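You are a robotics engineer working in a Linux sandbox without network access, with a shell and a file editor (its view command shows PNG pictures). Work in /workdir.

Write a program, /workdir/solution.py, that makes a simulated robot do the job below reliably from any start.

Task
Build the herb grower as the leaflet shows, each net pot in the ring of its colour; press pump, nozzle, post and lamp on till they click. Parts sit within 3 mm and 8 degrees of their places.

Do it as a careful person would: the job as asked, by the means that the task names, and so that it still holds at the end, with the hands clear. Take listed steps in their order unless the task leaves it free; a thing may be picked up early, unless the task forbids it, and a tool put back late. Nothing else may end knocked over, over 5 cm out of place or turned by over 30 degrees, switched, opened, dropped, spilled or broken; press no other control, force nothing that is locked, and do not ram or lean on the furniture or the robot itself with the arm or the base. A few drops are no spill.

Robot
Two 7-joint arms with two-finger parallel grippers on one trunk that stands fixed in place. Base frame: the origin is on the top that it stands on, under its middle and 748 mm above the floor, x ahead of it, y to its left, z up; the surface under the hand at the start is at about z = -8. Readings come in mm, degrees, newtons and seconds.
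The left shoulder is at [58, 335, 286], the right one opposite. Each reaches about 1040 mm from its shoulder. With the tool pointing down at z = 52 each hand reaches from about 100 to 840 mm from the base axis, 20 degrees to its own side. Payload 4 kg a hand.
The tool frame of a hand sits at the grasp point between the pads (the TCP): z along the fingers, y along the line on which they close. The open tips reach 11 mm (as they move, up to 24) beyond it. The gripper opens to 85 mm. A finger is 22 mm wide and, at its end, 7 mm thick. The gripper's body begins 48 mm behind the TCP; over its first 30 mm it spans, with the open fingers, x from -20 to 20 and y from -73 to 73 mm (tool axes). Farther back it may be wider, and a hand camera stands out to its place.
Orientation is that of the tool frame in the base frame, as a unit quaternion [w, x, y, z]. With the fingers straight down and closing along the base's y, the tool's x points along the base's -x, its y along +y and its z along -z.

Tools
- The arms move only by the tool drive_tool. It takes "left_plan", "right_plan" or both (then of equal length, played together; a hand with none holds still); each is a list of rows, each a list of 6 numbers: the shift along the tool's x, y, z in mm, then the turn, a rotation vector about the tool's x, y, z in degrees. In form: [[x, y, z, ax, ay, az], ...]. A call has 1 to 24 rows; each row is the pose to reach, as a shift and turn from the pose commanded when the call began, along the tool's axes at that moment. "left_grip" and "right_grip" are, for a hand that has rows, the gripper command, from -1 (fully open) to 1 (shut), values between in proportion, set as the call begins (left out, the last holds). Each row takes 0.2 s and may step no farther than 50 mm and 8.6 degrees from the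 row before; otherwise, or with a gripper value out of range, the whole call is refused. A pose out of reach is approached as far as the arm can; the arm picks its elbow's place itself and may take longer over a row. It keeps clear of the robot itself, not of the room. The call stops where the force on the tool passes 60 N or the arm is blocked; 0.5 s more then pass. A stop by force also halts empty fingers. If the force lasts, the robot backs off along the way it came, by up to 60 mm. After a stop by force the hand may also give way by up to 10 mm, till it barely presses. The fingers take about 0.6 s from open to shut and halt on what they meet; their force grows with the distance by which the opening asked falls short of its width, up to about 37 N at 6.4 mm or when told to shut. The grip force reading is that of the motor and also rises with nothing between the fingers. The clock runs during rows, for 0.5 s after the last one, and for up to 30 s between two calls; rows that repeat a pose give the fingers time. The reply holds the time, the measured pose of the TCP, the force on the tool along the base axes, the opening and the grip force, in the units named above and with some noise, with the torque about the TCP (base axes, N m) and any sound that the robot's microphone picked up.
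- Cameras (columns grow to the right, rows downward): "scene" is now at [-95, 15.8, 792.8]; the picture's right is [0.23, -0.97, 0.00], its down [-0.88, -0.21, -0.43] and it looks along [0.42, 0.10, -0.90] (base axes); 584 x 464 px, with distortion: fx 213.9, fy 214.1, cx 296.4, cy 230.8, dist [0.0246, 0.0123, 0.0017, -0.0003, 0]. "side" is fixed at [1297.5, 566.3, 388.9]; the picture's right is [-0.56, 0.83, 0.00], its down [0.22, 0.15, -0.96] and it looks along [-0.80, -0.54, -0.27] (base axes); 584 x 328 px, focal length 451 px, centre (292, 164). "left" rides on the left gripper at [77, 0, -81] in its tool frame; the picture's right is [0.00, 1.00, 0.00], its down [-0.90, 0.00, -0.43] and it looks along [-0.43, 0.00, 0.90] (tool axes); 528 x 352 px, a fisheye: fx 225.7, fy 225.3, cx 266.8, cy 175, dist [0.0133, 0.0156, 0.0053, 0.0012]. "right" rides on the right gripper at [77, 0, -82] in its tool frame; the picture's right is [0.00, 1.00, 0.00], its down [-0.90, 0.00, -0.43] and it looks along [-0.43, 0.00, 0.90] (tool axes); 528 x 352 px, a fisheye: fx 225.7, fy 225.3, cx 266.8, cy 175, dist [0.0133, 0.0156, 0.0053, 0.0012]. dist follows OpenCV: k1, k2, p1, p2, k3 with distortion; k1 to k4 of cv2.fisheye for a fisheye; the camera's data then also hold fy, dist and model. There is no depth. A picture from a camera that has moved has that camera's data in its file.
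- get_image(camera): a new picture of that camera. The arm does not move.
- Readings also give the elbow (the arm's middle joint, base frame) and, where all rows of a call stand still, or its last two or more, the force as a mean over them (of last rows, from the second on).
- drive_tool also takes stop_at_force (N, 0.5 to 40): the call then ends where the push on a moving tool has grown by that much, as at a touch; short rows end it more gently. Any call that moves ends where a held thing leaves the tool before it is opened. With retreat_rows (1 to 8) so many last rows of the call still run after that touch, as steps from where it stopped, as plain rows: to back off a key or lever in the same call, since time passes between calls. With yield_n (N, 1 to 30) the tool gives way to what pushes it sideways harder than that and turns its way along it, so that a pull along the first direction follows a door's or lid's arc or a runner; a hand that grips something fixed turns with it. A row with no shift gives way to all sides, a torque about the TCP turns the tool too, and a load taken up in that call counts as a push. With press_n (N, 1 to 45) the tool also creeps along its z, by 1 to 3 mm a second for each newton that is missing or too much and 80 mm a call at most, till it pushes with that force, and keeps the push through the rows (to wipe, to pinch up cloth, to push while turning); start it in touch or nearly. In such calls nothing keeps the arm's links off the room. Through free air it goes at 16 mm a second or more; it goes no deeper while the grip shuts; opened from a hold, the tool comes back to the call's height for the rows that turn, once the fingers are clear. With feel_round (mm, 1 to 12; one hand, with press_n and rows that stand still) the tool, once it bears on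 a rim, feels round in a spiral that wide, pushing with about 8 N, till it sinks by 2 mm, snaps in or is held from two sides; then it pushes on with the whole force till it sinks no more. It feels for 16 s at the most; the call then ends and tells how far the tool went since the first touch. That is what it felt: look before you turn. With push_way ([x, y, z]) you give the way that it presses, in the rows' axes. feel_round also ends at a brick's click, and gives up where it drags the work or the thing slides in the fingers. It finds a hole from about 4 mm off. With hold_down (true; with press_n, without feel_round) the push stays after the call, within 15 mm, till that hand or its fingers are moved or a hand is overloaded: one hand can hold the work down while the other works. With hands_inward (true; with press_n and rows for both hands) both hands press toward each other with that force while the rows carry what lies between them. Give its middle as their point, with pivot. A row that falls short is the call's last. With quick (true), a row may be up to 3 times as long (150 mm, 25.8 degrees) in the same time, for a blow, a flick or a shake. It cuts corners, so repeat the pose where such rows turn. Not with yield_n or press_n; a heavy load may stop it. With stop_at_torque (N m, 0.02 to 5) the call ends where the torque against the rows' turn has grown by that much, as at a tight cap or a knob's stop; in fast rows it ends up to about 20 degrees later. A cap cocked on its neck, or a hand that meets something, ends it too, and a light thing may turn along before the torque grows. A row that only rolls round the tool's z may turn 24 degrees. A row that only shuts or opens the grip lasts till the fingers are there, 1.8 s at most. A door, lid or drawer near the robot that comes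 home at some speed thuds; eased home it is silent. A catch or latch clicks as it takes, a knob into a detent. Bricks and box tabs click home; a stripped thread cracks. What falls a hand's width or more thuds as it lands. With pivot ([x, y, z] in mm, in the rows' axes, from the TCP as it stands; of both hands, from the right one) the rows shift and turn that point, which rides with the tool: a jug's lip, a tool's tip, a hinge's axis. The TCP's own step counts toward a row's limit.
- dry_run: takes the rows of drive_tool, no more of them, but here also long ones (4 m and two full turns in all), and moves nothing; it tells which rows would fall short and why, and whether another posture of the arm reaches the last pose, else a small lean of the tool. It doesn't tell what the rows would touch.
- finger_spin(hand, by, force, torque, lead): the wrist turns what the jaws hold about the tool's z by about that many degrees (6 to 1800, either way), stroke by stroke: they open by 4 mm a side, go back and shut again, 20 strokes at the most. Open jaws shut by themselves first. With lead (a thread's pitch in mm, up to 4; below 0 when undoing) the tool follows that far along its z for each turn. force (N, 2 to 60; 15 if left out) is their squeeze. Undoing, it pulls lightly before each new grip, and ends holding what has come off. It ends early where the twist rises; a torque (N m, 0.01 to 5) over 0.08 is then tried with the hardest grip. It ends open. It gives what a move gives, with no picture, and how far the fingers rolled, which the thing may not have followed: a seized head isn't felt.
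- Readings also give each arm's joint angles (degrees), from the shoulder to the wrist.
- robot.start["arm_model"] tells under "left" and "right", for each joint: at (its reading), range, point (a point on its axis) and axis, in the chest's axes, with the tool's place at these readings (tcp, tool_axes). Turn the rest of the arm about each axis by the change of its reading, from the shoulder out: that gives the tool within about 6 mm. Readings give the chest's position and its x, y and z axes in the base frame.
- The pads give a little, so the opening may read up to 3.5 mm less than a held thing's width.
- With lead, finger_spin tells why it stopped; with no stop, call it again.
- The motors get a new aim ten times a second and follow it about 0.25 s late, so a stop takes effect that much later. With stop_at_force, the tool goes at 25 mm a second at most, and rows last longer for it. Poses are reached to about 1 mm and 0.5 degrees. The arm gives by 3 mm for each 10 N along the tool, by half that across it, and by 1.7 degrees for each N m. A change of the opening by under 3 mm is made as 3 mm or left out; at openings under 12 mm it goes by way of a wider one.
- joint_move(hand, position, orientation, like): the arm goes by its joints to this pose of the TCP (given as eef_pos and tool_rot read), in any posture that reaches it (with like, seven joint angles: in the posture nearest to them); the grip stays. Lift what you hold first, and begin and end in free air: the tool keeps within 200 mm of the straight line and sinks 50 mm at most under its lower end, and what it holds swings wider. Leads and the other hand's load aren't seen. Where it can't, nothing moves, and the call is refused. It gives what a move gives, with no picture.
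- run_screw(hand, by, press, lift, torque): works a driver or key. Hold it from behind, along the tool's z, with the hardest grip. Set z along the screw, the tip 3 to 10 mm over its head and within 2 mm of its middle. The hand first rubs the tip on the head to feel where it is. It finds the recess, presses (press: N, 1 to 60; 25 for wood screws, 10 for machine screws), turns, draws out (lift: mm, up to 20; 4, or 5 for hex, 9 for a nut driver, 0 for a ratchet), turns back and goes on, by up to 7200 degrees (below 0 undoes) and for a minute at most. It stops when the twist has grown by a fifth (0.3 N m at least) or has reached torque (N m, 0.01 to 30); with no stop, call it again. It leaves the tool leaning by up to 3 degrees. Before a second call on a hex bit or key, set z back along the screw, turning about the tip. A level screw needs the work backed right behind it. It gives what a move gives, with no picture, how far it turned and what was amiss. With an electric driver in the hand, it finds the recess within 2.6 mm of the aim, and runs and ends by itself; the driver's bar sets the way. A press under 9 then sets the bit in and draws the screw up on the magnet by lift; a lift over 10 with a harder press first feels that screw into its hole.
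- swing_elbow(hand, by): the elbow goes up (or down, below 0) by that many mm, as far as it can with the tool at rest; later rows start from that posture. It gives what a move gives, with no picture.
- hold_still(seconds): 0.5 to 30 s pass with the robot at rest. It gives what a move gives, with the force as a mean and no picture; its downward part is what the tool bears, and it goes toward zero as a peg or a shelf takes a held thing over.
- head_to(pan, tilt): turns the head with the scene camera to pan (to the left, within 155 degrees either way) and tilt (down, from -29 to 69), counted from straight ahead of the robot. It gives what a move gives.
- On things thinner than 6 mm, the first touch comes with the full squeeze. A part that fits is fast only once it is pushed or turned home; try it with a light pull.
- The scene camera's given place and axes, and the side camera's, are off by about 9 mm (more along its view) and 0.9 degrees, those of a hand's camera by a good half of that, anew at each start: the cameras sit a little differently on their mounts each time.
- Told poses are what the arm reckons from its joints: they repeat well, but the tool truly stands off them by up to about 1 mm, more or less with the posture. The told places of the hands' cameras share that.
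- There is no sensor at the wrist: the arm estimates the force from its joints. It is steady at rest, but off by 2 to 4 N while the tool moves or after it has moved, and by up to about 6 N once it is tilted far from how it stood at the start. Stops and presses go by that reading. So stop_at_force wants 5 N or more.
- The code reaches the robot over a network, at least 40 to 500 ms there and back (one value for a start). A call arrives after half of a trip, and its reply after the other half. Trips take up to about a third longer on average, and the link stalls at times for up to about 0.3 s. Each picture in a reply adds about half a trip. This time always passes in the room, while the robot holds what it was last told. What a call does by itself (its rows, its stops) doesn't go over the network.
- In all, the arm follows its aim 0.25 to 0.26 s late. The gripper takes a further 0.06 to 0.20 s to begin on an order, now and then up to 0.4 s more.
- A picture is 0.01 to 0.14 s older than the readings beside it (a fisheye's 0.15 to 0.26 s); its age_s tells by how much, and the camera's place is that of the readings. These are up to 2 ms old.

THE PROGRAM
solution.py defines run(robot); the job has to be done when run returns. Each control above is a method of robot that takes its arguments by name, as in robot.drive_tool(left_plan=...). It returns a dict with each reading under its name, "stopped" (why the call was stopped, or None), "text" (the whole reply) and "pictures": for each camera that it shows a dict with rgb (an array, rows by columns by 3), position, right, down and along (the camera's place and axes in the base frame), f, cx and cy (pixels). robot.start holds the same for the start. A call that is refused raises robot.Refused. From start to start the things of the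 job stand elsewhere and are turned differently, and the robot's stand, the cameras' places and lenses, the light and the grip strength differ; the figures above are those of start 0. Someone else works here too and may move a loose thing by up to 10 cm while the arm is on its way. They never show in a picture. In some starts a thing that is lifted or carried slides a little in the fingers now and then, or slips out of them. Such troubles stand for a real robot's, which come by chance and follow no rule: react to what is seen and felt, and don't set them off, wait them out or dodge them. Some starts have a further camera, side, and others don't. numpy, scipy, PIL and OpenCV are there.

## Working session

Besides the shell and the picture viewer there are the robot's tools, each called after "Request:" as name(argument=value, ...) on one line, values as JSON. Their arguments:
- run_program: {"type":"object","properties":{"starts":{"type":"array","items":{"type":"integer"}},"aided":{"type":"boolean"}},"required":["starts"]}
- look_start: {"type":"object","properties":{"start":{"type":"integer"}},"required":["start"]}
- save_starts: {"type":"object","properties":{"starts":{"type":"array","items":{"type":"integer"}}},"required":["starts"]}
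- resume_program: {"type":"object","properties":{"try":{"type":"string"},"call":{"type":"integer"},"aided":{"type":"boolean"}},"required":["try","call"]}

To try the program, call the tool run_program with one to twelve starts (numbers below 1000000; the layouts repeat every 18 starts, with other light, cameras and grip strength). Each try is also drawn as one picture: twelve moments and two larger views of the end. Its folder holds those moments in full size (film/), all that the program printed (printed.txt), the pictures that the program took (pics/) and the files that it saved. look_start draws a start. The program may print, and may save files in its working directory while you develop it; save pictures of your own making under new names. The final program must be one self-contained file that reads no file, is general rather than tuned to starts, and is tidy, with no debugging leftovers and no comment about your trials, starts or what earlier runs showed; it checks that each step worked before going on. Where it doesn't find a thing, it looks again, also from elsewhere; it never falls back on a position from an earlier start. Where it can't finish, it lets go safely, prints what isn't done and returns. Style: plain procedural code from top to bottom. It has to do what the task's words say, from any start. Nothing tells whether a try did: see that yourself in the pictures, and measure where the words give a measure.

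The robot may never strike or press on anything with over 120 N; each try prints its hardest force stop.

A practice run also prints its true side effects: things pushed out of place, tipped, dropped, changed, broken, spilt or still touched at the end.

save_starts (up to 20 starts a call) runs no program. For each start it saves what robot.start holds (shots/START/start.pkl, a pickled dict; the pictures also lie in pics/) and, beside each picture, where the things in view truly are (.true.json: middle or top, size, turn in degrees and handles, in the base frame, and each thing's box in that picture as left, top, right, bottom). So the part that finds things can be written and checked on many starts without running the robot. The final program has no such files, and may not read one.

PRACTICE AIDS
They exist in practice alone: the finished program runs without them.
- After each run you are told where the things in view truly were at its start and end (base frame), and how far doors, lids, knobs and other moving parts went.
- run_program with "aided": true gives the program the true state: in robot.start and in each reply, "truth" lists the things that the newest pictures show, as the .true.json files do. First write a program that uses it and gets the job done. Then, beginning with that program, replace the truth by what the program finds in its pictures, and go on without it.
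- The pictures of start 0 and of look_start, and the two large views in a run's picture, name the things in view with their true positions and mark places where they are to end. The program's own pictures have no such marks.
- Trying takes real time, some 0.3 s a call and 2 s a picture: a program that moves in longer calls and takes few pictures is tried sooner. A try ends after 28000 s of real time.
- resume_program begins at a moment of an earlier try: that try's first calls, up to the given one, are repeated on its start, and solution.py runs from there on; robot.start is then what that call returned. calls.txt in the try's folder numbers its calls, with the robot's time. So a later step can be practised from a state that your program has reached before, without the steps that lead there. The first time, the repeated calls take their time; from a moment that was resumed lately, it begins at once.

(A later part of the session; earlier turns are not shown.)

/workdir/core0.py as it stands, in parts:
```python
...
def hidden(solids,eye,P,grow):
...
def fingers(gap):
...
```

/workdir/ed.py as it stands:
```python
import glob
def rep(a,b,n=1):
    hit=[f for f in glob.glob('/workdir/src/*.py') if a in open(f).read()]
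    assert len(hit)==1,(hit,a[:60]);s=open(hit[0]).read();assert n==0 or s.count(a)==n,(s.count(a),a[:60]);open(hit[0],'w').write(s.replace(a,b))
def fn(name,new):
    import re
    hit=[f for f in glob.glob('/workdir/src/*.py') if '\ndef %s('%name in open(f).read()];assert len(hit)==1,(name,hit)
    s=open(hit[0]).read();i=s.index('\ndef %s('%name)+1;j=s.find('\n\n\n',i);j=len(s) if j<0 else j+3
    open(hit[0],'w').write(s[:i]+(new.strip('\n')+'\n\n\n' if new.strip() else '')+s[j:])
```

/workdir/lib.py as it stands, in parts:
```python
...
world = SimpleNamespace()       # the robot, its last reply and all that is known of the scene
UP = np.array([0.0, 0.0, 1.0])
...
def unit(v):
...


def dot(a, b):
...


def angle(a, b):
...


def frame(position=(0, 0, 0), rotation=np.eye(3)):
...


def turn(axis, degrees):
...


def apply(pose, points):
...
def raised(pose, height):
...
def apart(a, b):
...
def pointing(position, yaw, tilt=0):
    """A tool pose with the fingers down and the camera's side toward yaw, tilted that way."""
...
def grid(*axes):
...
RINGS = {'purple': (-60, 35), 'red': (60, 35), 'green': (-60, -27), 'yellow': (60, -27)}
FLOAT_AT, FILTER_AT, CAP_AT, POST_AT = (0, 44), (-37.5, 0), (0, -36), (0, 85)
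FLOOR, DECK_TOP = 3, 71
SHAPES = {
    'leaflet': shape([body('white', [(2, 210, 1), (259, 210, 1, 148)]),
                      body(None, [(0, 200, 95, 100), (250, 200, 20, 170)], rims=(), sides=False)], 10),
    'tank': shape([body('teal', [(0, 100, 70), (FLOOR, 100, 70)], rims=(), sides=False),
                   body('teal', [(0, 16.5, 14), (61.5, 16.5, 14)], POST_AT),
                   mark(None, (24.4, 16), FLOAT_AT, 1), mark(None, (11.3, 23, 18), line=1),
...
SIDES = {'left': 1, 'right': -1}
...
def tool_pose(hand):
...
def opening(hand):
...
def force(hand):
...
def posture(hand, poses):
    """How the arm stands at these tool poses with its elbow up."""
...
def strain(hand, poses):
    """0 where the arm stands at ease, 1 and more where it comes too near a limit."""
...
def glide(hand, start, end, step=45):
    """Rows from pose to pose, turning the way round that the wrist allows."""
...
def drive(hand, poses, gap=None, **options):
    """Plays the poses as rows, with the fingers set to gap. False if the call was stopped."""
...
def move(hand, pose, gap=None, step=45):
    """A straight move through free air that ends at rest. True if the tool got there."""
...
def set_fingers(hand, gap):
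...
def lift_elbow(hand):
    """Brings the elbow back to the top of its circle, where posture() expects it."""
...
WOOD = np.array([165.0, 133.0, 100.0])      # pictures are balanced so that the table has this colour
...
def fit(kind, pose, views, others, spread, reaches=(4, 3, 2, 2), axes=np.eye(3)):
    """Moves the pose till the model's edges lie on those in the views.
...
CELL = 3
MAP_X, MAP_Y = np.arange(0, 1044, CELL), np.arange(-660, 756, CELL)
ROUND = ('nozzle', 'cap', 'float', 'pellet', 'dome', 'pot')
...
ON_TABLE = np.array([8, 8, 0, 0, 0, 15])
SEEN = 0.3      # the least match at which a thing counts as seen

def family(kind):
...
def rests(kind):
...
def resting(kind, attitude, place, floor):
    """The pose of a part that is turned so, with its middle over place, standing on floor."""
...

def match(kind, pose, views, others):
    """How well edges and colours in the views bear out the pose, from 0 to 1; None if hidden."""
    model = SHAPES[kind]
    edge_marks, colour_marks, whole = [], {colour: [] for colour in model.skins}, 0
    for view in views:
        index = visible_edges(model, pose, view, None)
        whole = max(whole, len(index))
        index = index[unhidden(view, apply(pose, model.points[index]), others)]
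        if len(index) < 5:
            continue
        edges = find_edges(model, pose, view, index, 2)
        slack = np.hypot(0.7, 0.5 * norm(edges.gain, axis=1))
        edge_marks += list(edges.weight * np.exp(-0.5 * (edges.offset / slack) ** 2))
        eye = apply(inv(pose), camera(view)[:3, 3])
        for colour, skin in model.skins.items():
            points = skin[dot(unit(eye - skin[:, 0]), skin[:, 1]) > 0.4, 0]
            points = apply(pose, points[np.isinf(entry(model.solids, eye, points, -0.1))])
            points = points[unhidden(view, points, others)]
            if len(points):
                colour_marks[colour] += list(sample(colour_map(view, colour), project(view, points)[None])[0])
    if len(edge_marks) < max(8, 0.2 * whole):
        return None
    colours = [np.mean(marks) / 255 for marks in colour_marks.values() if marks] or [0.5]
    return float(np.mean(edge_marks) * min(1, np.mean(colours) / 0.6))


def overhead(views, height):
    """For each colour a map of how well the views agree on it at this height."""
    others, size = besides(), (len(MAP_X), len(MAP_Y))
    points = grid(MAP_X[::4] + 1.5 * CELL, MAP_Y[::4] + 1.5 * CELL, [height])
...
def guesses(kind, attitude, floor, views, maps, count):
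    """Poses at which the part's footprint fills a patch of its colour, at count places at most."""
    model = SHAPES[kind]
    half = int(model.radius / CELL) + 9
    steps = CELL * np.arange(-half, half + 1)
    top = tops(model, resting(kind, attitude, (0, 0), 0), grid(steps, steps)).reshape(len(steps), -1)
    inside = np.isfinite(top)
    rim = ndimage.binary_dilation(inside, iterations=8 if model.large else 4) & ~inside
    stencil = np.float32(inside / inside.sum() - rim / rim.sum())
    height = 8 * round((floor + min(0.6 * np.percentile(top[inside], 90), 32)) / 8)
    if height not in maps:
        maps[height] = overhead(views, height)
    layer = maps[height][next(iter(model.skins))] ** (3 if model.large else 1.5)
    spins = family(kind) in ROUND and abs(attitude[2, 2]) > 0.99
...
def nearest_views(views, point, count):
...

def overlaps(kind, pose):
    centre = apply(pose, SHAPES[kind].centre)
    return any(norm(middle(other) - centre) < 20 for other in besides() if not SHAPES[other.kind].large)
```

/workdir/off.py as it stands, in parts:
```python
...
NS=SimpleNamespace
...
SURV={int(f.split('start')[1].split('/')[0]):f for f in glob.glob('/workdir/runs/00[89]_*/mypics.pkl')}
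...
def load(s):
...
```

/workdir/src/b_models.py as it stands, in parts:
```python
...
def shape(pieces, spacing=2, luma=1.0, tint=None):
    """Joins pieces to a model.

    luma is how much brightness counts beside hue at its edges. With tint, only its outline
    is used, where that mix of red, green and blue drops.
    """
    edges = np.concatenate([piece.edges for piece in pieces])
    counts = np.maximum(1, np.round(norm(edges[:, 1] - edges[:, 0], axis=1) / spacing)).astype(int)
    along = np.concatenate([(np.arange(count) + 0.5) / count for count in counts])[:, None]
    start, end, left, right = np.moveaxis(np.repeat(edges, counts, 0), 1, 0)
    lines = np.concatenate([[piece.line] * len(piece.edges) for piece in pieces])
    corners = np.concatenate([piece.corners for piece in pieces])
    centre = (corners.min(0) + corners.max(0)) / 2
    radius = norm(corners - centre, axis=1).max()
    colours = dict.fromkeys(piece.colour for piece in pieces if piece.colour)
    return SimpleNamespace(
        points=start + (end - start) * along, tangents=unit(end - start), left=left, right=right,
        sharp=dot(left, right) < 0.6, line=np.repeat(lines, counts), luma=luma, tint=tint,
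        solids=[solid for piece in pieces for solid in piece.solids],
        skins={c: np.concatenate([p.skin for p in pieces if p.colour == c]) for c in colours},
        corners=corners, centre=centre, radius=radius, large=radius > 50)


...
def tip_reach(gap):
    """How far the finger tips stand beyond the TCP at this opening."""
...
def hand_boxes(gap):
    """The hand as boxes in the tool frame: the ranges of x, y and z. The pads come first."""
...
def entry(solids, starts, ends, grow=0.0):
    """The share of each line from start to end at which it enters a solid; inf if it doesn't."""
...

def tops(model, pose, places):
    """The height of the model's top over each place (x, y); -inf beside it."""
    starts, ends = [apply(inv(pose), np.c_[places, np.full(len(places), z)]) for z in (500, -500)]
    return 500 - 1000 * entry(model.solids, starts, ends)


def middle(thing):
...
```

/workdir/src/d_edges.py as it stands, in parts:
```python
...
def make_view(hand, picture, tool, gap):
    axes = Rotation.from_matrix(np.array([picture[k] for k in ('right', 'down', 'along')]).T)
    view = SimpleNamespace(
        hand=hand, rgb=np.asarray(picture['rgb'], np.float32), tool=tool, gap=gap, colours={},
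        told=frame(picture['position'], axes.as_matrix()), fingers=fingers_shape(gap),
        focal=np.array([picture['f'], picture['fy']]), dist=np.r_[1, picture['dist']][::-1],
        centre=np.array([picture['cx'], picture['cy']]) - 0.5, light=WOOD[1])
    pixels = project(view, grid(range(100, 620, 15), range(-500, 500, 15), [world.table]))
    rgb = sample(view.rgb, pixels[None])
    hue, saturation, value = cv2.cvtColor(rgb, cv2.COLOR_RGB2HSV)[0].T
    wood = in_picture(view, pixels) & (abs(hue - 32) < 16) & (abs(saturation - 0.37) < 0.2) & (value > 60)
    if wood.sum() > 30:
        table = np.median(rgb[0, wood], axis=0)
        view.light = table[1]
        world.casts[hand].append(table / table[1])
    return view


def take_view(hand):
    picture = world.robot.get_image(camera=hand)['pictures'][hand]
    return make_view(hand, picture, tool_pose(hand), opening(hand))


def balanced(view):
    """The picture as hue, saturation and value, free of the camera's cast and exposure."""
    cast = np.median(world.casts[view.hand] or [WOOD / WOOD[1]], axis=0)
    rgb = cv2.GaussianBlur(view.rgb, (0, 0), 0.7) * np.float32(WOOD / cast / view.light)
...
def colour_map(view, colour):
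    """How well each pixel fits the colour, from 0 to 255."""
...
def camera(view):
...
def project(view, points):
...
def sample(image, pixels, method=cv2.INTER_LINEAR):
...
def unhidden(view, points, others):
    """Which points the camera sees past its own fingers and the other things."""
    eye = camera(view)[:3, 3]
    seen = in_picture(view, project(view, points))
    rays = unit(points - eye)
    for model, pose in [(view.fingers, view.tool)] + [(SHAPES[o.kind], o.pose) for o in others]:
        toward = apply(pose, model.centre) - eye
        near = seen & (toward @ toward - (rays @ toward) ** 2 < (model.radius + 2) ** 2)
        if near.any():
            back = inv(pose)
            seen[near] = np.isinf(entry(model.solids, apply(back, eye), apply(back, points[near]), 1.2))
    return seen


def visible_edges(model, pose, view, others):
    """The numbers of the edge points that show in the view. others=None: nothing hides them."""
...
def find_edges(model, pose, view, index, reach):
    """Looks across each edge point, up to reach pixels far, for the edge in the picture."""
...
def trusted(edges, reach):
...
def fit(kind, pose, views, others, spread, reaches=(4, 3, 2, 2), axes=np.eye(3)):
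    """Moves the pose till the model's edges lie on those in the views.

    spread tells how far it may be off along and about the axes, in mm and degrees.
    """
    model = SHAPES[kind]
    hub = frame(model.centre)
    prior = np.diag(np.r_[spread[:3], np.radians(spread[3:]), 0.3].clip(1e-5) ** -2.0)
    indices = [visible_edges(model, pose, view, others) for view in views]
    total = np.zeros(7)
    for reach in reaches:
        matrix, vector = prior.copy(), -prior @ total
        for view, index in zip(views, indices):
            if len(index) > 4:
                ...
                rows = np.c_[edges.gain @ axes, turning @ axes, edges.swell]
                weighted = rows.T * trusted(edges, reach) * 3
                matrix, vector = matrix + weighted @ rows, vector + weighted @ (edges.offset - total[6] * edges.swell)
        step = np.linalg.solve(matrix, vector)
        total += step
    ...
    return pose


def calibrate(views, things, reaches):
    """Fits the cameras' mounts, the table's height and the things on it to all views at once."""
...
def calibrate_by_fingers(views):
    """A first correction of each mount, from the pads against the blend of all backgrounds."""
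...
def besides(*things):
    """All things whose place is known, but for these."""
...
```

View /workdir/v/a.png

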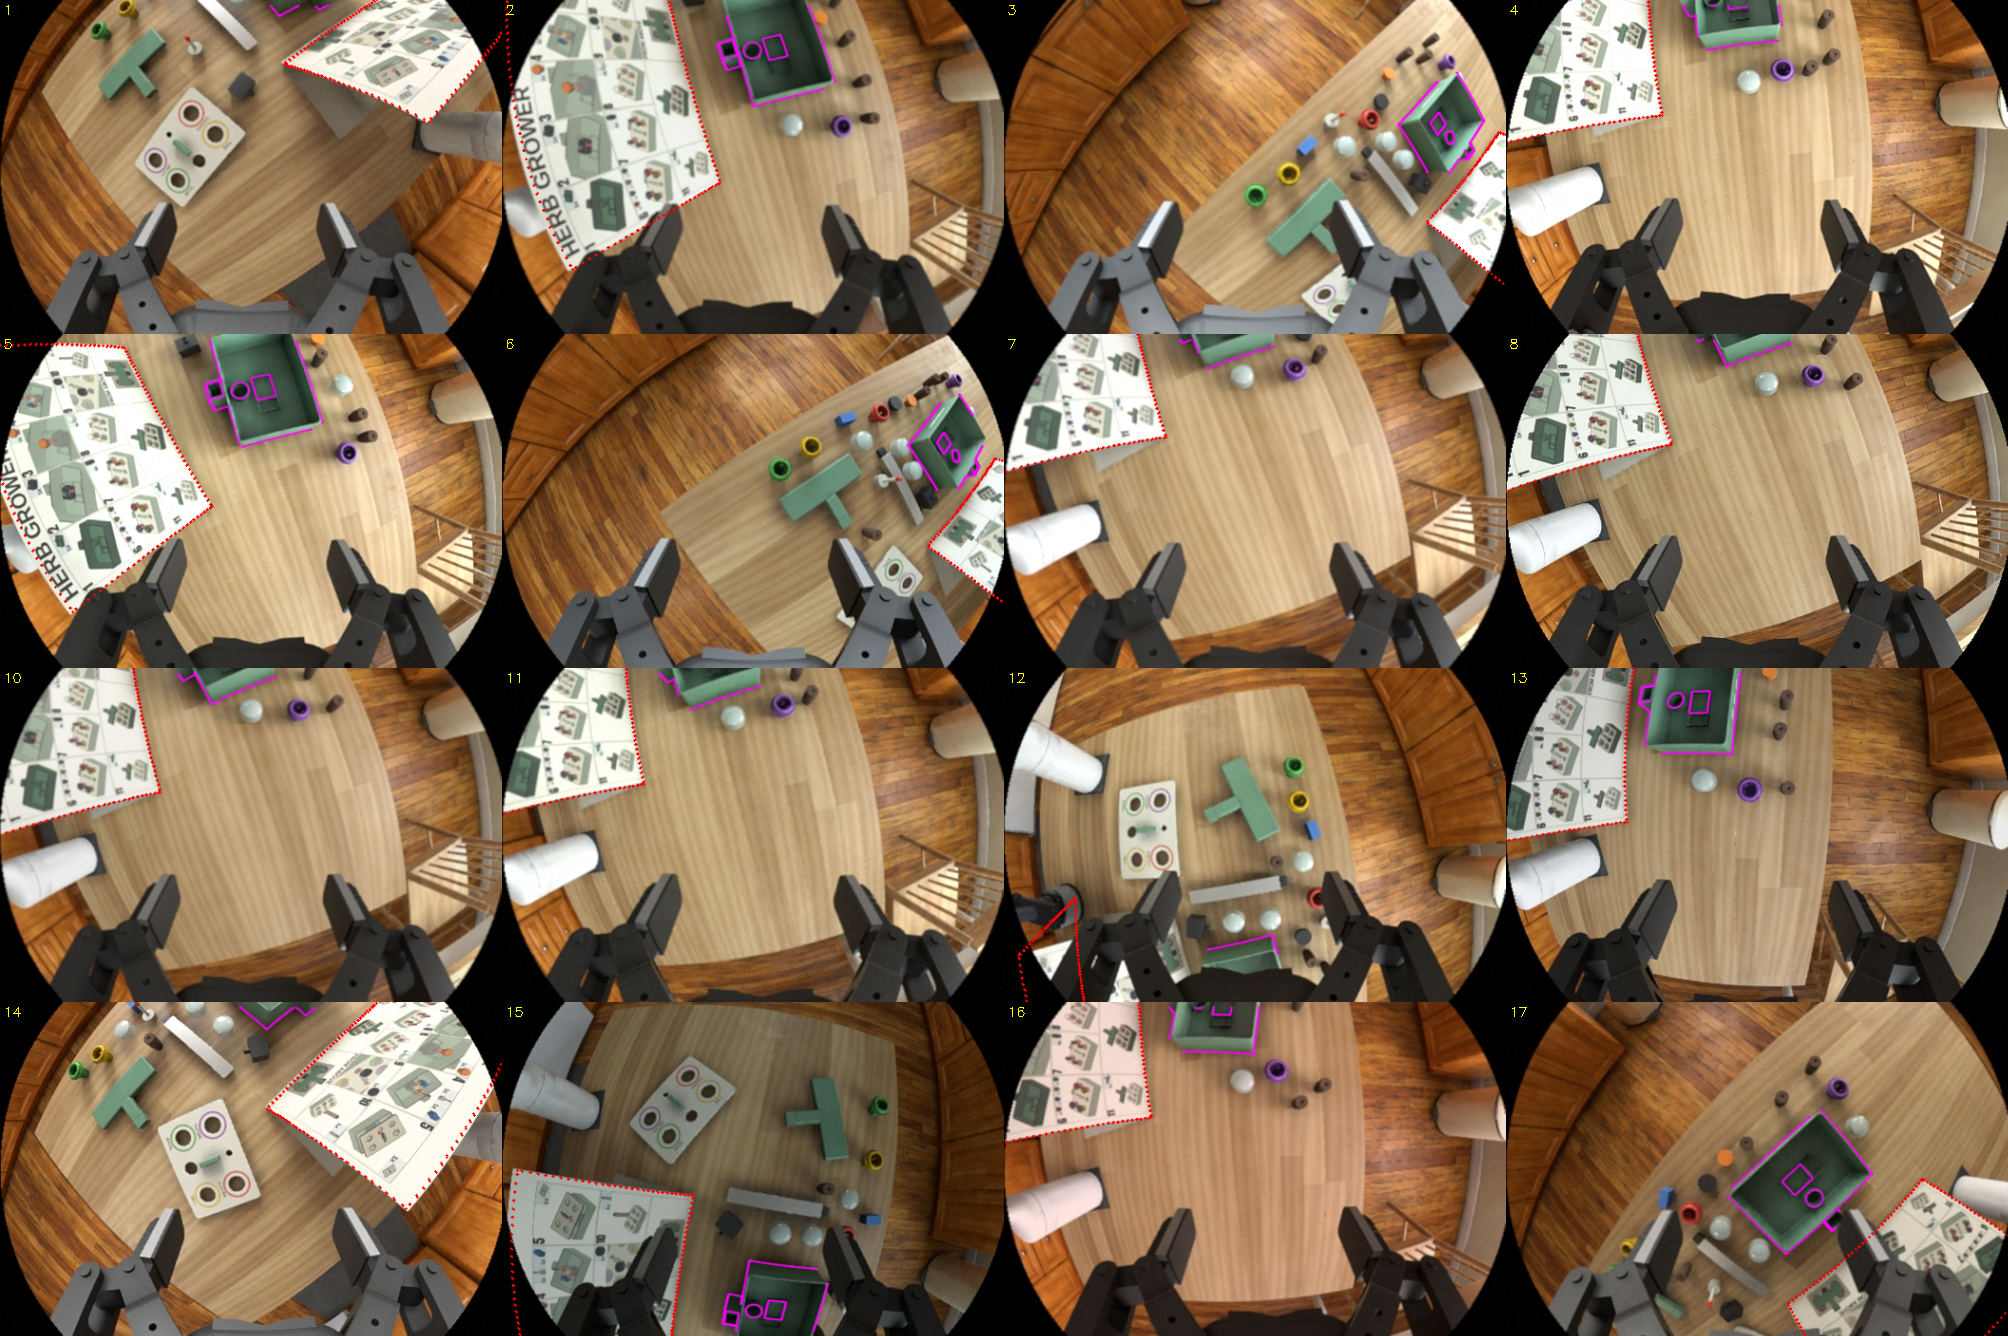

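```bash
cd /workdir && python - <<'E'
from ed import *
rep("""        skins={c:""","""        bulk=[solid for p in pieces if p.colour in (None, pieces[0].colour) for solid in p.solids],
        skins={c:""")
rep("def tops(model, pose, places):\n    \"\"\"The height of the model's top over each place (x, y); -inf beside it.","def tops(solids, pose, places):\n    \"\"\"The height of the solids' top over each place (x, y); -inf beside them.")
rep("entry(model.solids, starts, ends)","entry(solids, starts, ends)")
rep("tops(model, resting","tops(model.bulk, resting")
rep("- 0.5, light=WOOD[1])","- 0.5, light=WOOD[1], loads=[])")
fn('take_view','''
def take_view(hand):
    picture = world.robot.get_image(camera=hand)['pictures'][hand]
    view = make_view(hand, picture, tool_pose(hand), opening(hand))
    if world.held[hand]:
        view.loads = [(SHAPES[world.held[hand].thing.kind], view.tool @ world.held[hand].pose)]
    return view
''')
rep("[(view.fingers, view.tool)] + [(SHAPES","[(view.fingers, view.tool)] + view.loads + [(SHAPES")
rep("trusted(edges, reach) * 3\n","trusted(edges, reach) * min(3, 150 / len(index))\n")
fn('match','''
def match(kind, pose, views, others):
    """How well edges and colours in the views bear out the pose, from 0 to 1; None if hidden."""
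    model = SHAPES[kind]
    marks, ways, shades, whole = [], [], {colour: [] for colour in model.skins}, 0
    for view in views:
        index = visible_edges(model, pose, view, None)
        whole = max(whole, len(index))
        index = index[unhidden(view, apply(pose, model.points[index]), others)]
        if len(index) < 5:
            continue
        edges = find_edges(model, pose, view, index, 2)
        slack = np.hypot(0.7, 0.5 * norm(edges.gain, axis=1))
        marks += list(edges.weight * np.exp(-0.5 * (edges.offset / slack) ** 2))
        ways += list(unit(edges.gain[:, :2]))
        eye = apply(inv(pose), camera(view)[:3, 3])
        for colour, skin in model.skins.items():
            points = skin[dot(unit(eye - skin[:, 0]), skin[:, 1]) > 0.4, 0]
            points = apply(pose, points[np.isinf(entry(model.solids, eye, points, -0.1))])
            points = points[unhidden(view, points, others)]
            if len(points):
                shades[colour] += list(sample(colour_map(view, colour), project(view, points)[None])[0])
    if len(marks) < max(8, 0.2 * whole):
        return None
    ways, ballast = np.array(ways), 5 * np.eye(2)       # edges of every direction have to agree
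    share = np.linalg.det((ways.T * marks) @ ways + np.mean(marks) * ballast) / np.linalg.det(ways.T @ ways + ballast)
    colours = [np.mean(values) / 255 for values in shades.values() if values] or [0.5]
    return float(np.sqrt(share) * min(1, np.mean(colours) / 0.6))
''')
fn('find','''
def find(kinds, views, upset=False):
    """Looks in the views for those things of these kinds whose place is not known.

    With upset they may lie in any way, also in the tank or on other parts.
    """
    maps = {}
    for kind in dict.fromkeys(kinds):
        missing = [thing for thing in world.things if thing.kind == kind and thing.pose is None]
        model, candidates = SHAPES[kind], []
        floors = [0, 12, DECK_TOP] if upset and not model.large else [0, 60] if upset and kind == 'deck' else [0]
        for number, attitude in enumerate(rests(kind) if missing else []):
            usual = number == 0 or (kind in ('pump', 'post') and number < 3)
            for floor in floors if usual or upset else []:
                for pose in guesses(kind, attitude, world.table + floor, views, maps, len(missing) + 2):
                    near = nearest_views(views, apply(pose, model.centre), 6)
                    pose = fit(kind, pose, near, besides(), ON_TABLE, (12, 8, 6, 4) if model.large else (5, 3))
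                    pose = fit(kind, pose, near, besides(), ANYHOW if upset else ON_TABLE, (4, 3, 2, 2))
                    score = match(kind, pose, near, besides()) or 0
                    candidates.append((score * (1 if usual else 0.92), pose, near))
        for _, pose, near in sorted(candidates, key=lambda candidate: -candidate[0]):
            if missing and not overlaps(kind, pose) and (match(kind, pose, near, besides()) or 0) > FAINT:
                set_pose(missing.pop(), pose)
''')
rep("SEEN = 0.3      # the least match at which a thing counts as seen","ANYHOW = np.array([8, 8, 4, 6, 6, 15])\nFAINT, SEEN, PLAIN = 0.25, 0.38, 0.55       # grades of a match")
rep('''def overlaps(''','''def best_fit(kind, starts, views, others, spread, axes=np.eye(3)):
    """The match and pose of the best fit; the other starts are tried if the first isn't plain."""
    best = None, starts[0]
    for number, start in enumerate(starts):
        pose = fit(kind, start, views, others, spread, (6, 4, 3, 2, 2), axes)
        score = match(kind, pose, views, others)
        if number == 0 and (score is None or score > PLAIN):
            return score, pose
        if number == 0 or (score or 0) > best[0] + 0.05:
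            best = score, pose
    return best


def track(thing, views, spread=(3, 3, 0, 0, 0, 4)):
    """Follows a thing that is near its last place. True if seen, False if gone, None if hidden."""
    starts = [frame(shift) @ thing.pose for shift in grid((0, -7, 7), (0, -7, 7), [0])]
    score, pose = best_fit(thing.kind, starts, views, besides(thing), np.array(spread))
    if score is not None and score > SEEN:
        set_pose(thing, pose)
    return None if score is None else score > SEEN


def set_pose(thing, pose):
    """Notes where a thing is (None: unknown), and with it all that is built onto it."""
    thing.pose = pose
    if pose is not None:
        thing.last_place = middle(thing)
    for other in world.things:
        if other.seat and other.seat.base is thing:
            set_pose(other, None if pose is None else pose @ other.seat.pose)


def overlaps(''')
E
cat > src/f_plan.py <<'E'
# ---------------------------------------------------------------- planning grips

GRIPS = {       # yaw, width, point of contact, depth of the tips past it, their lowest z, greatest tilt
    'pump': [(90, 42, (0, 0, 20), 7, 3, 150), (0, 32, (0, 0, 22), 7, 3, 150)],
    'nozzle': [(0, 28, (0, 0, 19), 9, 2, 30), (0, 28, (0, 0, 18), 3, 0, 180)],
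    'float': [(0, 8, (0, 0, 73), 9, 0, 45), (0, 26.8, (0, 0, 13), 4, 2, 120)],
    'filter': [(0, 34, (0, 0, 25), 8, 2, 30), (0, 34, (0, 0, 18), 0, 0, 180), (90, 18, (0, 0, 18), 4, 0, 180)],
    'deck': [(90, 10, (0, 2, 20), 6.5, 13.5, 15)],
    'pot': [(0, 34.6, (0, 0, 39), 3.3, 35.7, 15), (0, 41, (0, 0, 33), 8, 0, 180)],
    'pellet': [(0, 22.6, (0, 0, 46), 5, 40, 30), (0, 22.6, (0, 0, 32), 2, 0, 180)],
    'dome': [(0, 42, (0, 0, 13), 7, 3, 180)],
    'cap': [(0, 34, (0, 0, 14), 4.5, 9.5, 22), (0, 34, (0, 0, 14), 3, 0, 180)],
    'post': [(0, 20, (0, 0, 163), 12, 0, 8), (90, 26, (0, 0, 163), 12, 0, 8),
             (90, 26, (0, 0, 115), 5, 0, 105), (0, 20, (0, 0, 115), 6, 0, 105),
             (90, 26, (0, 0, 135), -1, 0, 75)],
    'lamp': [(90, 24.4, (0, -3, 14), 8, 4, 15)]}
TILTS = (0, 8, 15, 22, 30, 45, 60, 75, 90, 105, 120, 135, 150, 180)
LET_FALL = {'pellet': 3.5}          # let go this far over the seat, as the fingers don't fit in
ROOMS = {1: 5, 2: 3, 3: 1.8, 5: 0.8, 8: 0.3, 13: 0}     # what it costs to have only so much room
MAP_CORNER, MAP_SIZE = np.array([-300, -1000]), (1500, 2000)
REGRIP_COST = 3


def grips(kind):
    """The ways to hold a part: the tool's pose in the part's frame and the width."""
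    ways = []
    for yaw, width, point, depth, lowest, most in GRIPS[family(kind)]:
        for tilt in sorted({sign * tilt for tilt in TILTS if tilt <= most for sign in (-1, 1)}):
            sine, cosine = abs(np.sin(np.radians(tilt))), np.cos(np.radians(tilt))
            above = SHAPES[kind].corners[:, 2].max() - point[2]
            if above * cosine > 50 and above * sine < 55:       # the part's top would meet the palm
                continue
            lift = max(0, lowest + 11 * sine + depth * cosine - point[2])
            for flip in (0, 180) if len(symmetries(kind)) == 1 else (0,):
                pose = raised(pointing(point, yaw + flip, tilt), lift) @ frame((0, 0, depth - tip_reach(width)))
                ways.append(SimpleNamespace(pose=pose, width=width))
    return ways


def symmetries(kind):
    step = 10 if family(kind) in ROUND else 360 if kind in ('deck', 'lamp') else 180
    return np.array([turn('z', yaw) for yaw in range(0, 360, step)])


def hand_points(gap):
    """Points on the surface of the hand, in the tool frame."""
    clouds = []
    for number, box in enumerate(hand_boxes(gap)):
        spacing = 4.5 if number < 4 else 8 if number < 8 else 14 if number < 11 else 30
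        points = grid(*[np.linspace(low, high, int((high - low) / spacing) + 2) for low, high in box])
        clouds.append(points[np.isclose(points[:, :, None], box).any((1, 2))])
    return np.concatenate(clouds)


def height_map(things):
    """The height of whatever stands on each square millimetre of the table."""
    heights = np.full(MAP_SIZE, world.table, np.float32)
    for x, y in [(0, 0), (60, 330), (60, -330)] - MAP_CORNER:       # the robot's own columns
        cv2.circle(heights, (int(y), int(x)), 60, 330, -1)
    for thing in things:
        corners = apply(thing.pose, SHAPES[thing.kind].corners)[:, :2] - MAP_CORNER
        (x0, y0), (x1, y1) = np.clip([corners.min(0), corners.max(0) + 2], 0, MAP_SIZE).astype(int)
        patch = heights[x0:x1, y0:y1]
        places = grid(range(x0, x1), range(y0, y1)) + MAP_CORNER
        patch[:] = np.maximum(patch, tops(SHAPES[thing.kind].solids, thing.pose, places).reshape(patch.shape))
    return heights


def widened(heights, margin):
    form = cv2.MORPH_ELLIPSE if margin < 15 else cv2.MORPH_RECT
    return cv2.dilate(heights, cv2.getStructuringElement(form, (2 * margin + 1,) * 2))


def sunk(heights, points):
    """How far the deepest of each set of points lies under the height map."""
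    cells = (points[..., :2] - MAP_CORNER + 0.5).astype(int).clip(0, np.array(MAP_SIZE) - 1)
    return (heights[cells[..., 0], cells[..., 1]] - points[..., 2]).max(-1)


def rate_poses(heights, tools, widths):
    """For tool poses (..., grips, 4, 4): what each costs either hand, and the room round the fingers."""
    lean = angle(tools[..., :3, 2], -UP)
    usable = (lean < 98) & (abs(tools[..., 2, 1]) < 0.17)
    costs, coarse = [], widened(heights, 55)
    for hand in SIDES:
        effort, arm = strain(hand, tools), posture(hand, tools)
        effort = np.maximum(effort, strain(hand, raised(tools, 100)))
        forearm = np.moveaxis(np.linspace(arm.wrist, arm.elbow, 6), 0, -2) - 60 * UP
        free = usable & (effort < 1) & (sunk(coarse, forearm) < 0)
        costs.append(np.where(free, 3 * effort ** 2 + lean / 40 + 8 * abs(tools[..., 2, 1]), np.inf))
    room, crowding = np.zeros(lean.shape), np.full(lean.shape, np.inf)
    clear = np.isfinite(costs).any(0)
    clouds = {width: hand_points(width + 5) for width in set(widths)}
    for margin, cost in ROOMS.items():
        wide = widened(heights, margin)
        for index in zip(*np.nonzero(clear)):
            clear[index] = sunk(wide, apply(tools[index], clouds[widths[index[-1]]])) < -1
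        room[clear], crowding[clear] = margin, cost
    return np.array(costs) + crowding, room


def free_spots(thing, heights, near):
    """A few roomy places on the table, not far from near."""
    cells = np.ix_(MAP_X - MAP_CORNER[0], MAP_Y - MAP_CORNER[1])
    room = CELL * ndimage.distance_transform_edt(world.table_top & (heights[cells] < world.table + 2)).ravel()
    places = grid(MAP_X, MAP_Y)
    reach = norm(np.c_[places[:, 0] - 60, abs(places[:, 1]) - 330], axis=1)
    merit = room.clip(0, 130) - 0.1 * norm(places - near[:2], axis=1) - 0.5 * (abs(reach - 440) - 100).clip(0)
    merit[room < min(SHAPES[thing.kind].radius, 100) + 20] = -np.inf
    spots = []
    while len(spots) < 4 and np.isfinite(merit.max()):
        spots.append(places[merit.argmax()])
        merit[norm(places - spots[-1], axis=1) < 110] = -np.inf
    return spots


def plan_move(thing, seat, held=None):
    """How to take the thing to its seat, or else to a free spot from which it can go there.

    Without a seat it is only put out of the way. With held it is in that grip already.
    """
    kind, heights = thing.kind, height_map(besides(thing))
    ways = [SimpleNamespace(pose=inv(held.pose), width=held.width)] if held else grips(kind)
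    holds, widths = np.array([way.pose for way in ways]), [way.width for way in ways]

    def rate(poses):
        return rate_poses(heights, np.array(poses)[..., None, :, :] @ holds, widths)

    turns = symmetries(kind)
    if held:
        taking = np.array([[[0 if hand == held.hand else np.inf]] for hand in SIDES])
        take_room = np.zeros((1, 1))
    else:
        taking, take_room = rate(thing.pose @ turns)
        taking += np.array([0.5 * (hand in world.parked) for hand in SIDES])[:, None, None]
    ends, ending, end_room = np.zeros((0, 4, 4)), taking[:, :0], take_room[:0]
    if seat:
        ends = raised(seat.base.pose @ seat.pose, LET_FALL.get(kind, 0)) @ turns
        ending, end_room = rate(ends)
        lean = angle(holds[:, :3, 2], -UP)
        ending += np.where(lean < 32, lean / 15, np.inf)
    seats = len(ends)

    def total():
        return taking.min(1, keepdims=True) + ending

    spots = free_spots(thing, heights, thing.last_place)
    if spots and total().min(initial=np.inf) > REGRIP_COST + 1:
        stops = np.array([resting(kind, turn('z', yaw) @ attitude, spot, world.table) for spot in spots
                          for attitude in rests(kind)[:2] for yaw in range(0, 360, 30)])
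        stops = stops[:, None] @ turns[::max(1, len(turns) // 2)]
        stopping, stop_room = rate(stops)
        lying = 2.0 * (stops[:, :1, 2, 2:3] < 0.9)
        onward, via = ending.min(1, initial=np.inf), stopping + lying
        for _ in range(2 if seat and not held else 0):      # up to two stops on the way
            leaving = (stopping + onward[:, None, None]).min((0, 2, 3))
            via = stopping + lying + REGRIP_COST + leaving[:, None, None]
            onward = np.minimum(onward, via.min((1, 2)))
        ends = np.r_[ends, stops.reshape(-1, 4, 4)]
        ending = np.concatenate([ending, via.reshape(2, -1, len(ways)) + 10 * bool(held)], 1)
        end_room = np.r_[end_room, stop_room.reshape(-1, len(ways))]
    if np.isinf(total()).all():
        return None
    hand, end, way = np.unravel_index(total().argmin(), ending.shape)
    start = taking[hand, :, way].argmin()
    return SimpleNamespace(
        thing=thing, hand=list(SIDES)[hand], grip=turns[start] @ holds[way], width=widths[way],
        end=ends[end] @ inv(turns[start]), seat=seat if end < seats else None, cost=total().min(),
        take_gap=widths[way] + 5 + take_room[start, way], end_gap=widths[way] + 5 + end_room[end, way])


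def safe_heights(hand, poses, gap):
    """The heights of the TCP at which hand and load pass over everything, for each pose."""
    held = world.held[hand]
    points = hand_points(gap)
    if held:
        points = np.r_[points, apply(held.pose, SHAPES[held.thing.kind].points)]
    heights = np.maximum(widened(height_map(besides()), 16) + 14, world.table + 88)
    return np.array([pose[2, 3] + sunk(heights, apply(pose, points)) for pose in poses])


E
cat > src/g_skills.py <<'E'
# ---------------------------------------------------------------- going and looking

SURVEY = {      # x, y, yaw and tilt of the tool for the first look at the table
    'right': [(470, -230, 135, 5), (560, -280, 75, 15), (430, -200, -10, 25), (540, -60, -55, 20),
              (660, -120, 0, 20), (630, 90, 25, 20), (480, 120, 90, 30)],
    'left': [(470, 370, -135, 5), (480, 470, -80, 15), (690, 430, -45, 25), (400, 400, 10, 25),
             (700, 240, 0, 25), (540, 200, 55, 20), (630, 50, -25, 20), (480, 20, -90, 30)]}


def at_height(pose, z):
    return raised(pose, z - pose[2, 3])


def travel(hand, target, gap=None):
    """Goes up and over everything to the target, or to the lowest safe place above it."""
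    start = tool_pose(hand)
    rows = [start] + glide(hand, start, at_height(target, start[2, 3]), 38)
    heights = safe_heights(hand, rows, max(gap or 0, opening(hand)))
    heights[-1] = max(heights[-1], target[2, 3])
    numbers = np.arange(len(rows))
    heights = np.maximum(heights, start[2, 3] - 25 * numbers)
    heights = (heights - 25 * (abs(numbers[:, None] - numbers) - 1).clip(0)).max(1)
    heights = np.minimum(np.maximum.accumulate(heights), np.maximum.accumulate(heights[::-1])[::-1])
    rows = [at_height(row, z) for row, z in zip(rows, heights)]
    world.parked.discard(hand)
    if heights[0] > start[2, 3] + 3 and not move(hand, rows[0], step=30):
        return False
    arrived = drive(hand, rows[1:] + rows[-1:], gap) and apart(tool_pose(hand), rows[-1]) < 15
    lift_elbow(hand)
    return arrived


def park(hand):
    if hand not in world.parked:
        side = SIDES[hand]
        travel(hand, pointing((400, 540 * side, 300), -50 * side))
        world.parked.add(hand)


def make_way(hand):
    for other in SIDES:
        if other != hand:
            park(other)


def survey_views():
    views = []
    for hand, stops in SURVEY.items():
        make_way(hand)
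        for x, y, yaw, tilt in stops:
            travel(hand, pointing((x, y, 300), yaw, tilt), None if world.held[hand] else 85)
            views.append(take_view(hand))
    return views


def views_round(point, distance=290):
    """Pictures of a point from up to four sides, by the hand that gets round it best."""
    choices = []
    for hand in SIDES:
        poses = []
        for yaw in (-130, -45, 40, 125):
            for tilt in (0, 15, 30):
                pose = pointing(point, yaw, tilt) @ frame((0.43 * distance - 77, 0, 81 - 0.9 * distance))
                pose = at_height(pose, max(pose[2, 3], safe_heights(hand, [pose], 85)[0]))
                if strain(hand, pose) < 0.9:
                    poses.append(pose)
                    break
        poses.sort(key=lambda pose: posture(hand, pose).roll)
        choices.append((len(poses) - 0.5 * (hand in world.parked) - 2 * bool(world.held[hand]), hand, poses))
    _, hand, poses = max(choices, key=lambda choice: choice[0])
    make_way(hand)
    views = []
    for pose in poses:
        travel(hand, pose, None if world.held[hand] else 85)
        views.append(take_view(hand))
    return views


def lost():
    held = [load.thing for load in world.held.values() if load]
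    return [t for t in world.things if t.pose is None and not t.seat and not any(t is h for h in held)]


def review(views):
    """Brings the places of all things up to date with the views, and looks for lost ones."""
    for thing in besides():
        near = [v for v in nearest_views(views, middle(thing), 5) if norm(camera(v)[:3, 3] - middle(thing)) < 480]
        if not thing.seat and len(near) > 1 and track(thing, near) is False:
            set_pose(thing, None)
    find([thing.kind for thing in lost()], views, upset=True)


def search(thing):
    """Looks round where the thing was last, and then all over the table if anything is missing."""
    review(views_round(np.r_[thing.last_place[:2], world.table + 30]))
    if lost():
        review(survey_views())


def survey():
    """Finds the table and the parts, and how the hand cameras really sit."""
    for hand in SIDES:
        move(hand, at_height(tool_pose(hand), 330))
    views = survey_views()
    calibrate_by_fingers(views)
    kinds = [thing.kind for thing in world.things]
    for _ in range(2):
        for thing in world.things:
            thing.pose = None
        find(kinds[:3], views)
        calibrate(views, besides(), (6, 4, 3, 2))
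    find(['leaflet'], views)
    find(kinds, views)
    calibrate(views, besides(named('leaflet')), (3, 2, 2))
    labels, _ = ndimage.label(ndimage.binary_opening(overhead(views, world.table)['wood'] > 0.7, iterations=3))
    cells = np.argwhere(labels == np.bincount(labels[labels > 0], minlength=2).argmax())
    world.table_top = cv2.fillConvexPoly(np.zeros(labels.shape, np.uint8), cv2.convexHull(cells[:, ::-1]), 1) > 0
    if lost():
        review(survey_views())


def named(kind):
    return next(thing for thing in world.things if thing.kind == kind)


# ---------------------------------------------------------------- taking and putting

SQUEEZES = {'filter': 4, 'pot': 4.5, 'pellet': 4, 'dome': 4}       # the rest get the full grip
PRESS_ON = {'pump': (30.6, 15), 'nozzle': (22.6, 0), 'post': (193.6, 0), 'lamp': (22.4, 0)}     # z, opening
PEEKS = {'deck': (-90, 0, -20), 'lamp': (0, 40, 0)}     # from where the load doesn't hide the seat
HOVERS = {'pump': 16, 'nozzle': 20, 'float': 29, 'filter': 16, 'deck': 30, 'pot': 39, 'pellet': 46,
          'dome': 26, 'cap': 15, 'post': 45, 'lamp': 25}


def lower(hand, pose, step=5, limit=9):
    """Goes to the pose slowly and stops at a touch. Returns how far it stayed above it."""
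    drive(hand, glide(hand, tool_pose(hand), pose, step) + [pose], stop_at_force=limit)
    return tool_pose(hand)[2, 3] - pose[2, 3]


def rise(hand):
    pose = tool_pose(hand)
    return move(hand, at_height(pose, max(safe_heights(hand, [pose], opening(hand))[0], pose[2, 3] + 30)), step=25)


def holding(hand):
    """Whether the load is still between the fingers; if not, it is given up for lost."""
    held = world.held[hand]
    held.thing.last_place = apply(tool_pose(hand) @ held.pose, SHAPES[held.thing.kind].centre)
    if opening(hand) < held.empty + 0.8:
        world.held[hand] = None
        world.robot.hold_still(seconds=2)
    return bool(world.held[hand])


def take(plan):
    """Looks at the thing again, grips it and lifts it. True if it is then in the hand."""
    thing, hand = plan.thing, plan.hand
    make_way(hand)
    if not travel(hand, raised(thing.pose @ plan.grip, 55), 85):
        return False
    view = take_view(hand)
    for other in [thing] + [t for t in besides(thing) if not t.seat]:
        before = other.pose
        if norm(middle(other) - middle(thing)) < SHAPES[other.kind].radius + 70:
            if track(other, [view]) is False and not other.doubted:
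                other.doubted = True
                search(other)
                return False
            if apart(before, other.pose) > 4:
                return False
    grasp = thing.pose @ plan.grip
    move(hand, at_height(grasp, tool_pose(hand)[2, 3] - 10), plan.take_gap, 5)
    if lower(hand, grasp) < 2:
        empty = max(0, plan.width - SQUEEZES.get(family(thing.kind), 9))
        set_fingers(hand, empty)
        if max(plan.width - 3.6, empty + 0.8) < opening(hand) < plan.width + 2.5:
            world.held[hand] = SimpleNamespace(thing=thing, hand=hand, width=plan.width, empty=empty,
                                               pose=inv(tool_pose(hand)) @ thing.pose)
            thing.pose, thing.doubted = None, False
            rise(hand)
            return holding(hand)
        set_fingers(hand, plan.take_gap)
    rise(hand)
    search(thing)
    return False


def measure_load(hand, view):
    """Sees how the load really sits in the fingers."""
    held, model = world.held[hand], SHAPES[world.held[hand].thing.kind]
    bare = SimpleNamespace(**{**vars(view), 'loads': []})
    pad = view.tool @ frame((0, 0, tip_reach(held.width) - 8))
    starts = [raised(pad @ turn('y', tilt) @ inv(pad) @ view.tool @ held.pose, -slide)
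              for slide in (0, 4, 8, 13, -4) for tilt in (0, -10, 10)]
    loose = 1 if model.large else 2
    score, pose = best_fit(held.thing.kind, starts, [bare], [], np.array([1, 0.4, 1.5, 0.4 * loose, loose, 0.5]),
                           view.tool[:3, :3])
    if (score or 0) > SEEN:
        held.pose = inv(view.tool) @ pose


def press(hand, deepest):
    """Pushes straight down, step by step, till it clicks. The arm's give is made up for."""
    start = aim = tool_pose(hand)
    rest = force(hand) * (1, 1, 0)
    for _ in range(22):
        now = tool_pose(hand)
        if 'snap' in world.sounds or force(hand)[2] > 51 or now[2, 3] < deepest:
            break
        aside = (0.5 * (now - start)[:3, 3] + 0.1 * (force(hand) - rest))[:2]
        target = at_height(frame(np.r_[aside, 0]) @ start, now[2, 3] - (3 if force(hand)[2] < 40 else 1.5))
        aim = aim @ inv(now) @ target
        if not drive(hand, [target, target]):
            return 'snap' in world.sounds
    now = tool_pose(hand)
    drive(hand, glide(hand, now, now @ inv(aim) @ now, 8))
    return 'snap' in world.sounds


def press_with_tips(thing, hand):
    """Presses a part that stands in its seat from above, with the finger tips."""
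    height, gap = PRESS_ON[thing.kind]
    x = tool_pose(hand)[:3, 0]
    target = pointing(apply(thing.pose, (0, 0, height + tip_reach(gap))), np.degrees(np.arctan2(x[1], x[0])))
    move(hand, raised(target, 30), gap, 8)
    if lower(hand, raised(target, -2), 2.5, 7) < 12:
        press(hand, target[2, 3] - 3)
    move(hand, raised(target, 45), step=20)
    return 'snap' in world.sounds


def put(plan):
    """Carries the load to the plan's end, sets it down there and lets go. True if it went home."""
    thing, hand, seat = plan.thing, plan.hand, plan.seat
    held = world.held[hand]
    hover = HOVERS[family(thing.kind)] if seat else 15
    on_base = inv(seat.base.pose) @ plan.end if seat else None

    def target():
        return (seat.base.pose @ on_base if seat else plan.end) @ inv(held.pose)

    peek = frame(PEEKS.get(thing.kind, (0, 0, 0)))
    arrived = travel(hand, raised(target(), hover + 15) @ peek)
    if not holding(hand) or not arrived:
        return False
    views, planned = [take_view(hand)], target()
    measure_load(hand, views[0])
    if seat and not see_base(seat.base, views):
        return False
    if apart(planned, target()) > 20 or angle(planned[:3, 2], target()[:3, 2]) > 12:
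        return False
    for nudge in [(0, 0), (0, 0), (1.2, 0), (-1.2, 0), (0, 1.2), (0, -1.2)]:
        move(hand, at_height(target(), tool_pose(hand)[2, 3]))
        move(hand, raised(target(), hover), step=20)
        if not holding(hand):
            return False
        views = views[:1] + [take_view(hand)]
        measure_load(hand, views[1])
        if seat:
            see_base(seat.base, views if thing.kind in PEEKS else views[1:])
        end = frame(nudge + (0,)) @ target()
        move(hand, raised(end, hover - 3))
        world.sounds = ''
        short = lower(hand, raised(end, -1), 2.5, 7) - 1
        if not holding(hand):
            return False
        if short < (6 if seat and thing.kind in PRESS_ON else 2.5) or not seat:
            break
        move(hand, raised(end, hover), step=15)
    else:
        rise(hand)
        return False
    clicked = not seat or thing.kind not in PRESS_ON or press(hand, end[2, 3] - 3)
    set_fingers(hand, plan.end_gap)
    world.held[hand] = None
    set_pose(thing, seat.base.pose @ seat.pose if seat else plan.end)
    rise(hand)
    return clicked or press_with_tips(thing, hand)


def see_base(base, views):
    """Measures the part that a seat is on. False if it is no longer there."""
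    seen = track(base, views, (3, 3, 1.5, 0, 0, 2) if base.kind != 'post' else (1.5, 1.5, 0.3, 0, 0, 0.3))
    if seen and base.kind == 'tank':
        change = base.pose[2, 3] - world.table
        world.table += change
        for thing in besides(base):
            if not thing.seat:
                set_pose(thing, raised(thing.pose, change))
    return True


def sits_right(thing, seat, views):
    see_base(seat.base, views)
    goal = seat.base.pose @ seat.pose
    score, pose = best_fit(thing.kind, [goal], views, besides(thing), np.array([2, 2, 2, 4, 4, 4]))
    thing.pose = goal
    return score, inv(goal) @ pose


E
cat > src/h_main.py <<'E'
# ---------------------------------------------------------------- the job

def leaflet_steps():
    tank, deck, post = named('tank'), named('deck'), named('post')
    steps = [('pump', tank, (0, 0, FLOOR)), ('nozzle', tank, (0, 0, FLOOR + 30.6)),
             ('float', tank, FLOAT_AT + (FLOOR,)), ('filter', tank, FILTER_AT + (FLOOR,)),
             ('deck', tank, (0, 0, DECK_TOP - 11))]
    steps += [(colour + ' pot', deck, at + (-20.6,)) for colour, at in RINGS.items()]
    steps += [('pellet', deck, at + (-18.6,)) for at in RINGS.values()]
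    steps += [('dome', deck, at + (14.1,)) for at in RINGS.values()]
    steps += [('cap', deck, CAP_AT + (3.1,)), ('post', tank, POST_AT + (30,)), ('lamp', post, (0, 0, 177))]
    return [SimpleNamespace(kind=kind, base=base, pose=frame(place)) for kind, base, place in steps]


def install(seat):
    for _ in range(8):
        held = next((load for load in world.held.values() if load), None)
        loose = [thing for thing in world.things if thing.kind == seat.kind and not thing.seat]
        if held:
            plan = plan_move(held.thing, seat, held)
        elif lost():
            search(lost()[0])
            continue
        else:
            plans = [plan for plan in (plan_move(thing, seat) for thing in loose) if plan]
            plan = min(plans, key=lambda plan: plan.cost, default=None)
        if plan is None:
            return False
        if (held or take(plan)) and put(plan) and plan.seat:
            sits_right(plan.thing, seat, [take_view(plan.hand)])
            plan.thing.seat = seat
            return True
    return False


def run(robot):
    kinds = ['tank', 'deck', 'lamp', 'leaflet', 'post', 'pump', 'filter', 'nozzle', 'cap']
    kinds += [colour + ' pot' for colour in RINGS] + ['float'] + 4 * ['pellet'] + 4 * ['dome']
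    vars(world).update(
        robot=robot, reply=robot.start, sounds='', table=-5.0, parked=set(),
        mount={hand: frame() for hand in SIDES}, casts={hand: [] for hand in SIDES},
        held={hand: None for hand in SIDES},
        things=[SimpleNamespace(kind=kind, pose=None, seat=None, doubted=False, last_place=np.array([550.0, 100, 0]))
                for kind in kinds])
    survey()
    for seat in leaflet_steps():
        if not install(seat):
            print('Not done:', seat.kind)
            break
    for hand in SIDES:
        park(hand)
E
cat > t7.py <<'E'
from off import *
import multiprocessing as mp
def job(s):
    V=load(s);t0=time.time();c=world.casts
    lib.survey_views=lambda:(world.casts.update(c),V)[1];lib.move=lambda *a,**k:0;lib.park=lambda h:0;o=[]
    def install(seat):
        if seat.kind=='pump':
            o.append('%d %.0fs lost %s'%(s,time.time()-t0,[t.kind for t in lost()]));pickle.dump({k:v for k,v in vars(world).items() if k!='robot'},open(f'data/w{s}.pkl','wb'))
        for _ in range(3):
            P=[p for p in (plan_move(t,seat) for t in besides() if t.kind==seat.kind and not t.seat) if p]
            if not P:o.append('**NO '+seat.kind);t=[t for t in world.things if t.kind==seat.kind and not t.seat][0];t.seat=seat;set_pose(t,seat.base.pose@seat.pose);return True
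            p=min(P,key=lambda p:p.cost);a,b=p.thing.pose@p.grip,p.end@p.grip;world.parked=set(SIDES)-{p.hand}
            if p.cost>2.5 or not p.seat:o.append('%s%s %s%.1f t%.0f/%.0f r%.0f/%.0f'%(seat.kind[:4],'' if p.seat else '>up' if p.end[2,2]>.9 else '>lie',p.hand[0],p.cost,angle(a[:3,2],-UP),angle(b[:3,2],-UP),p.take_gap-p.width-5,p.end_gap-p.width-5))
            set_pose(p.thing,p.end)
            if p.seat:p.thing.seat=seat;set_pose(p.thing,seat.base.pose@seat.pose);return True
    lib.install=install;run(NS(start=pickle.load(open(SURV[s],'rb'))[2]))
    return ', '.join(o)+' %.0fs'%(time.time()-t0)
if __name__=='__main__':
    for o in mp.Pool(2).imap(job,[int(a) for a in sys.argv[1:]] or sorted(SURV)):print(o,flush=True)
E
python t7.py 1 2
```

```text
1 23s lost [], pump>lie l10.8 t0/0 r13/13, pump l5.8 t68/22 r13/13, filt l2.6 t15/15 r13/5, gree>up l4.7 t22/22 r13/13, post>up l7.2 t15/75 r13/13 51s
2 23s lost [], filt>up l4.1 t0/0 r13/13, post>up l6.1 t30/60 r13/13, lamp l4.0 t0/0 r13/5 47s
```

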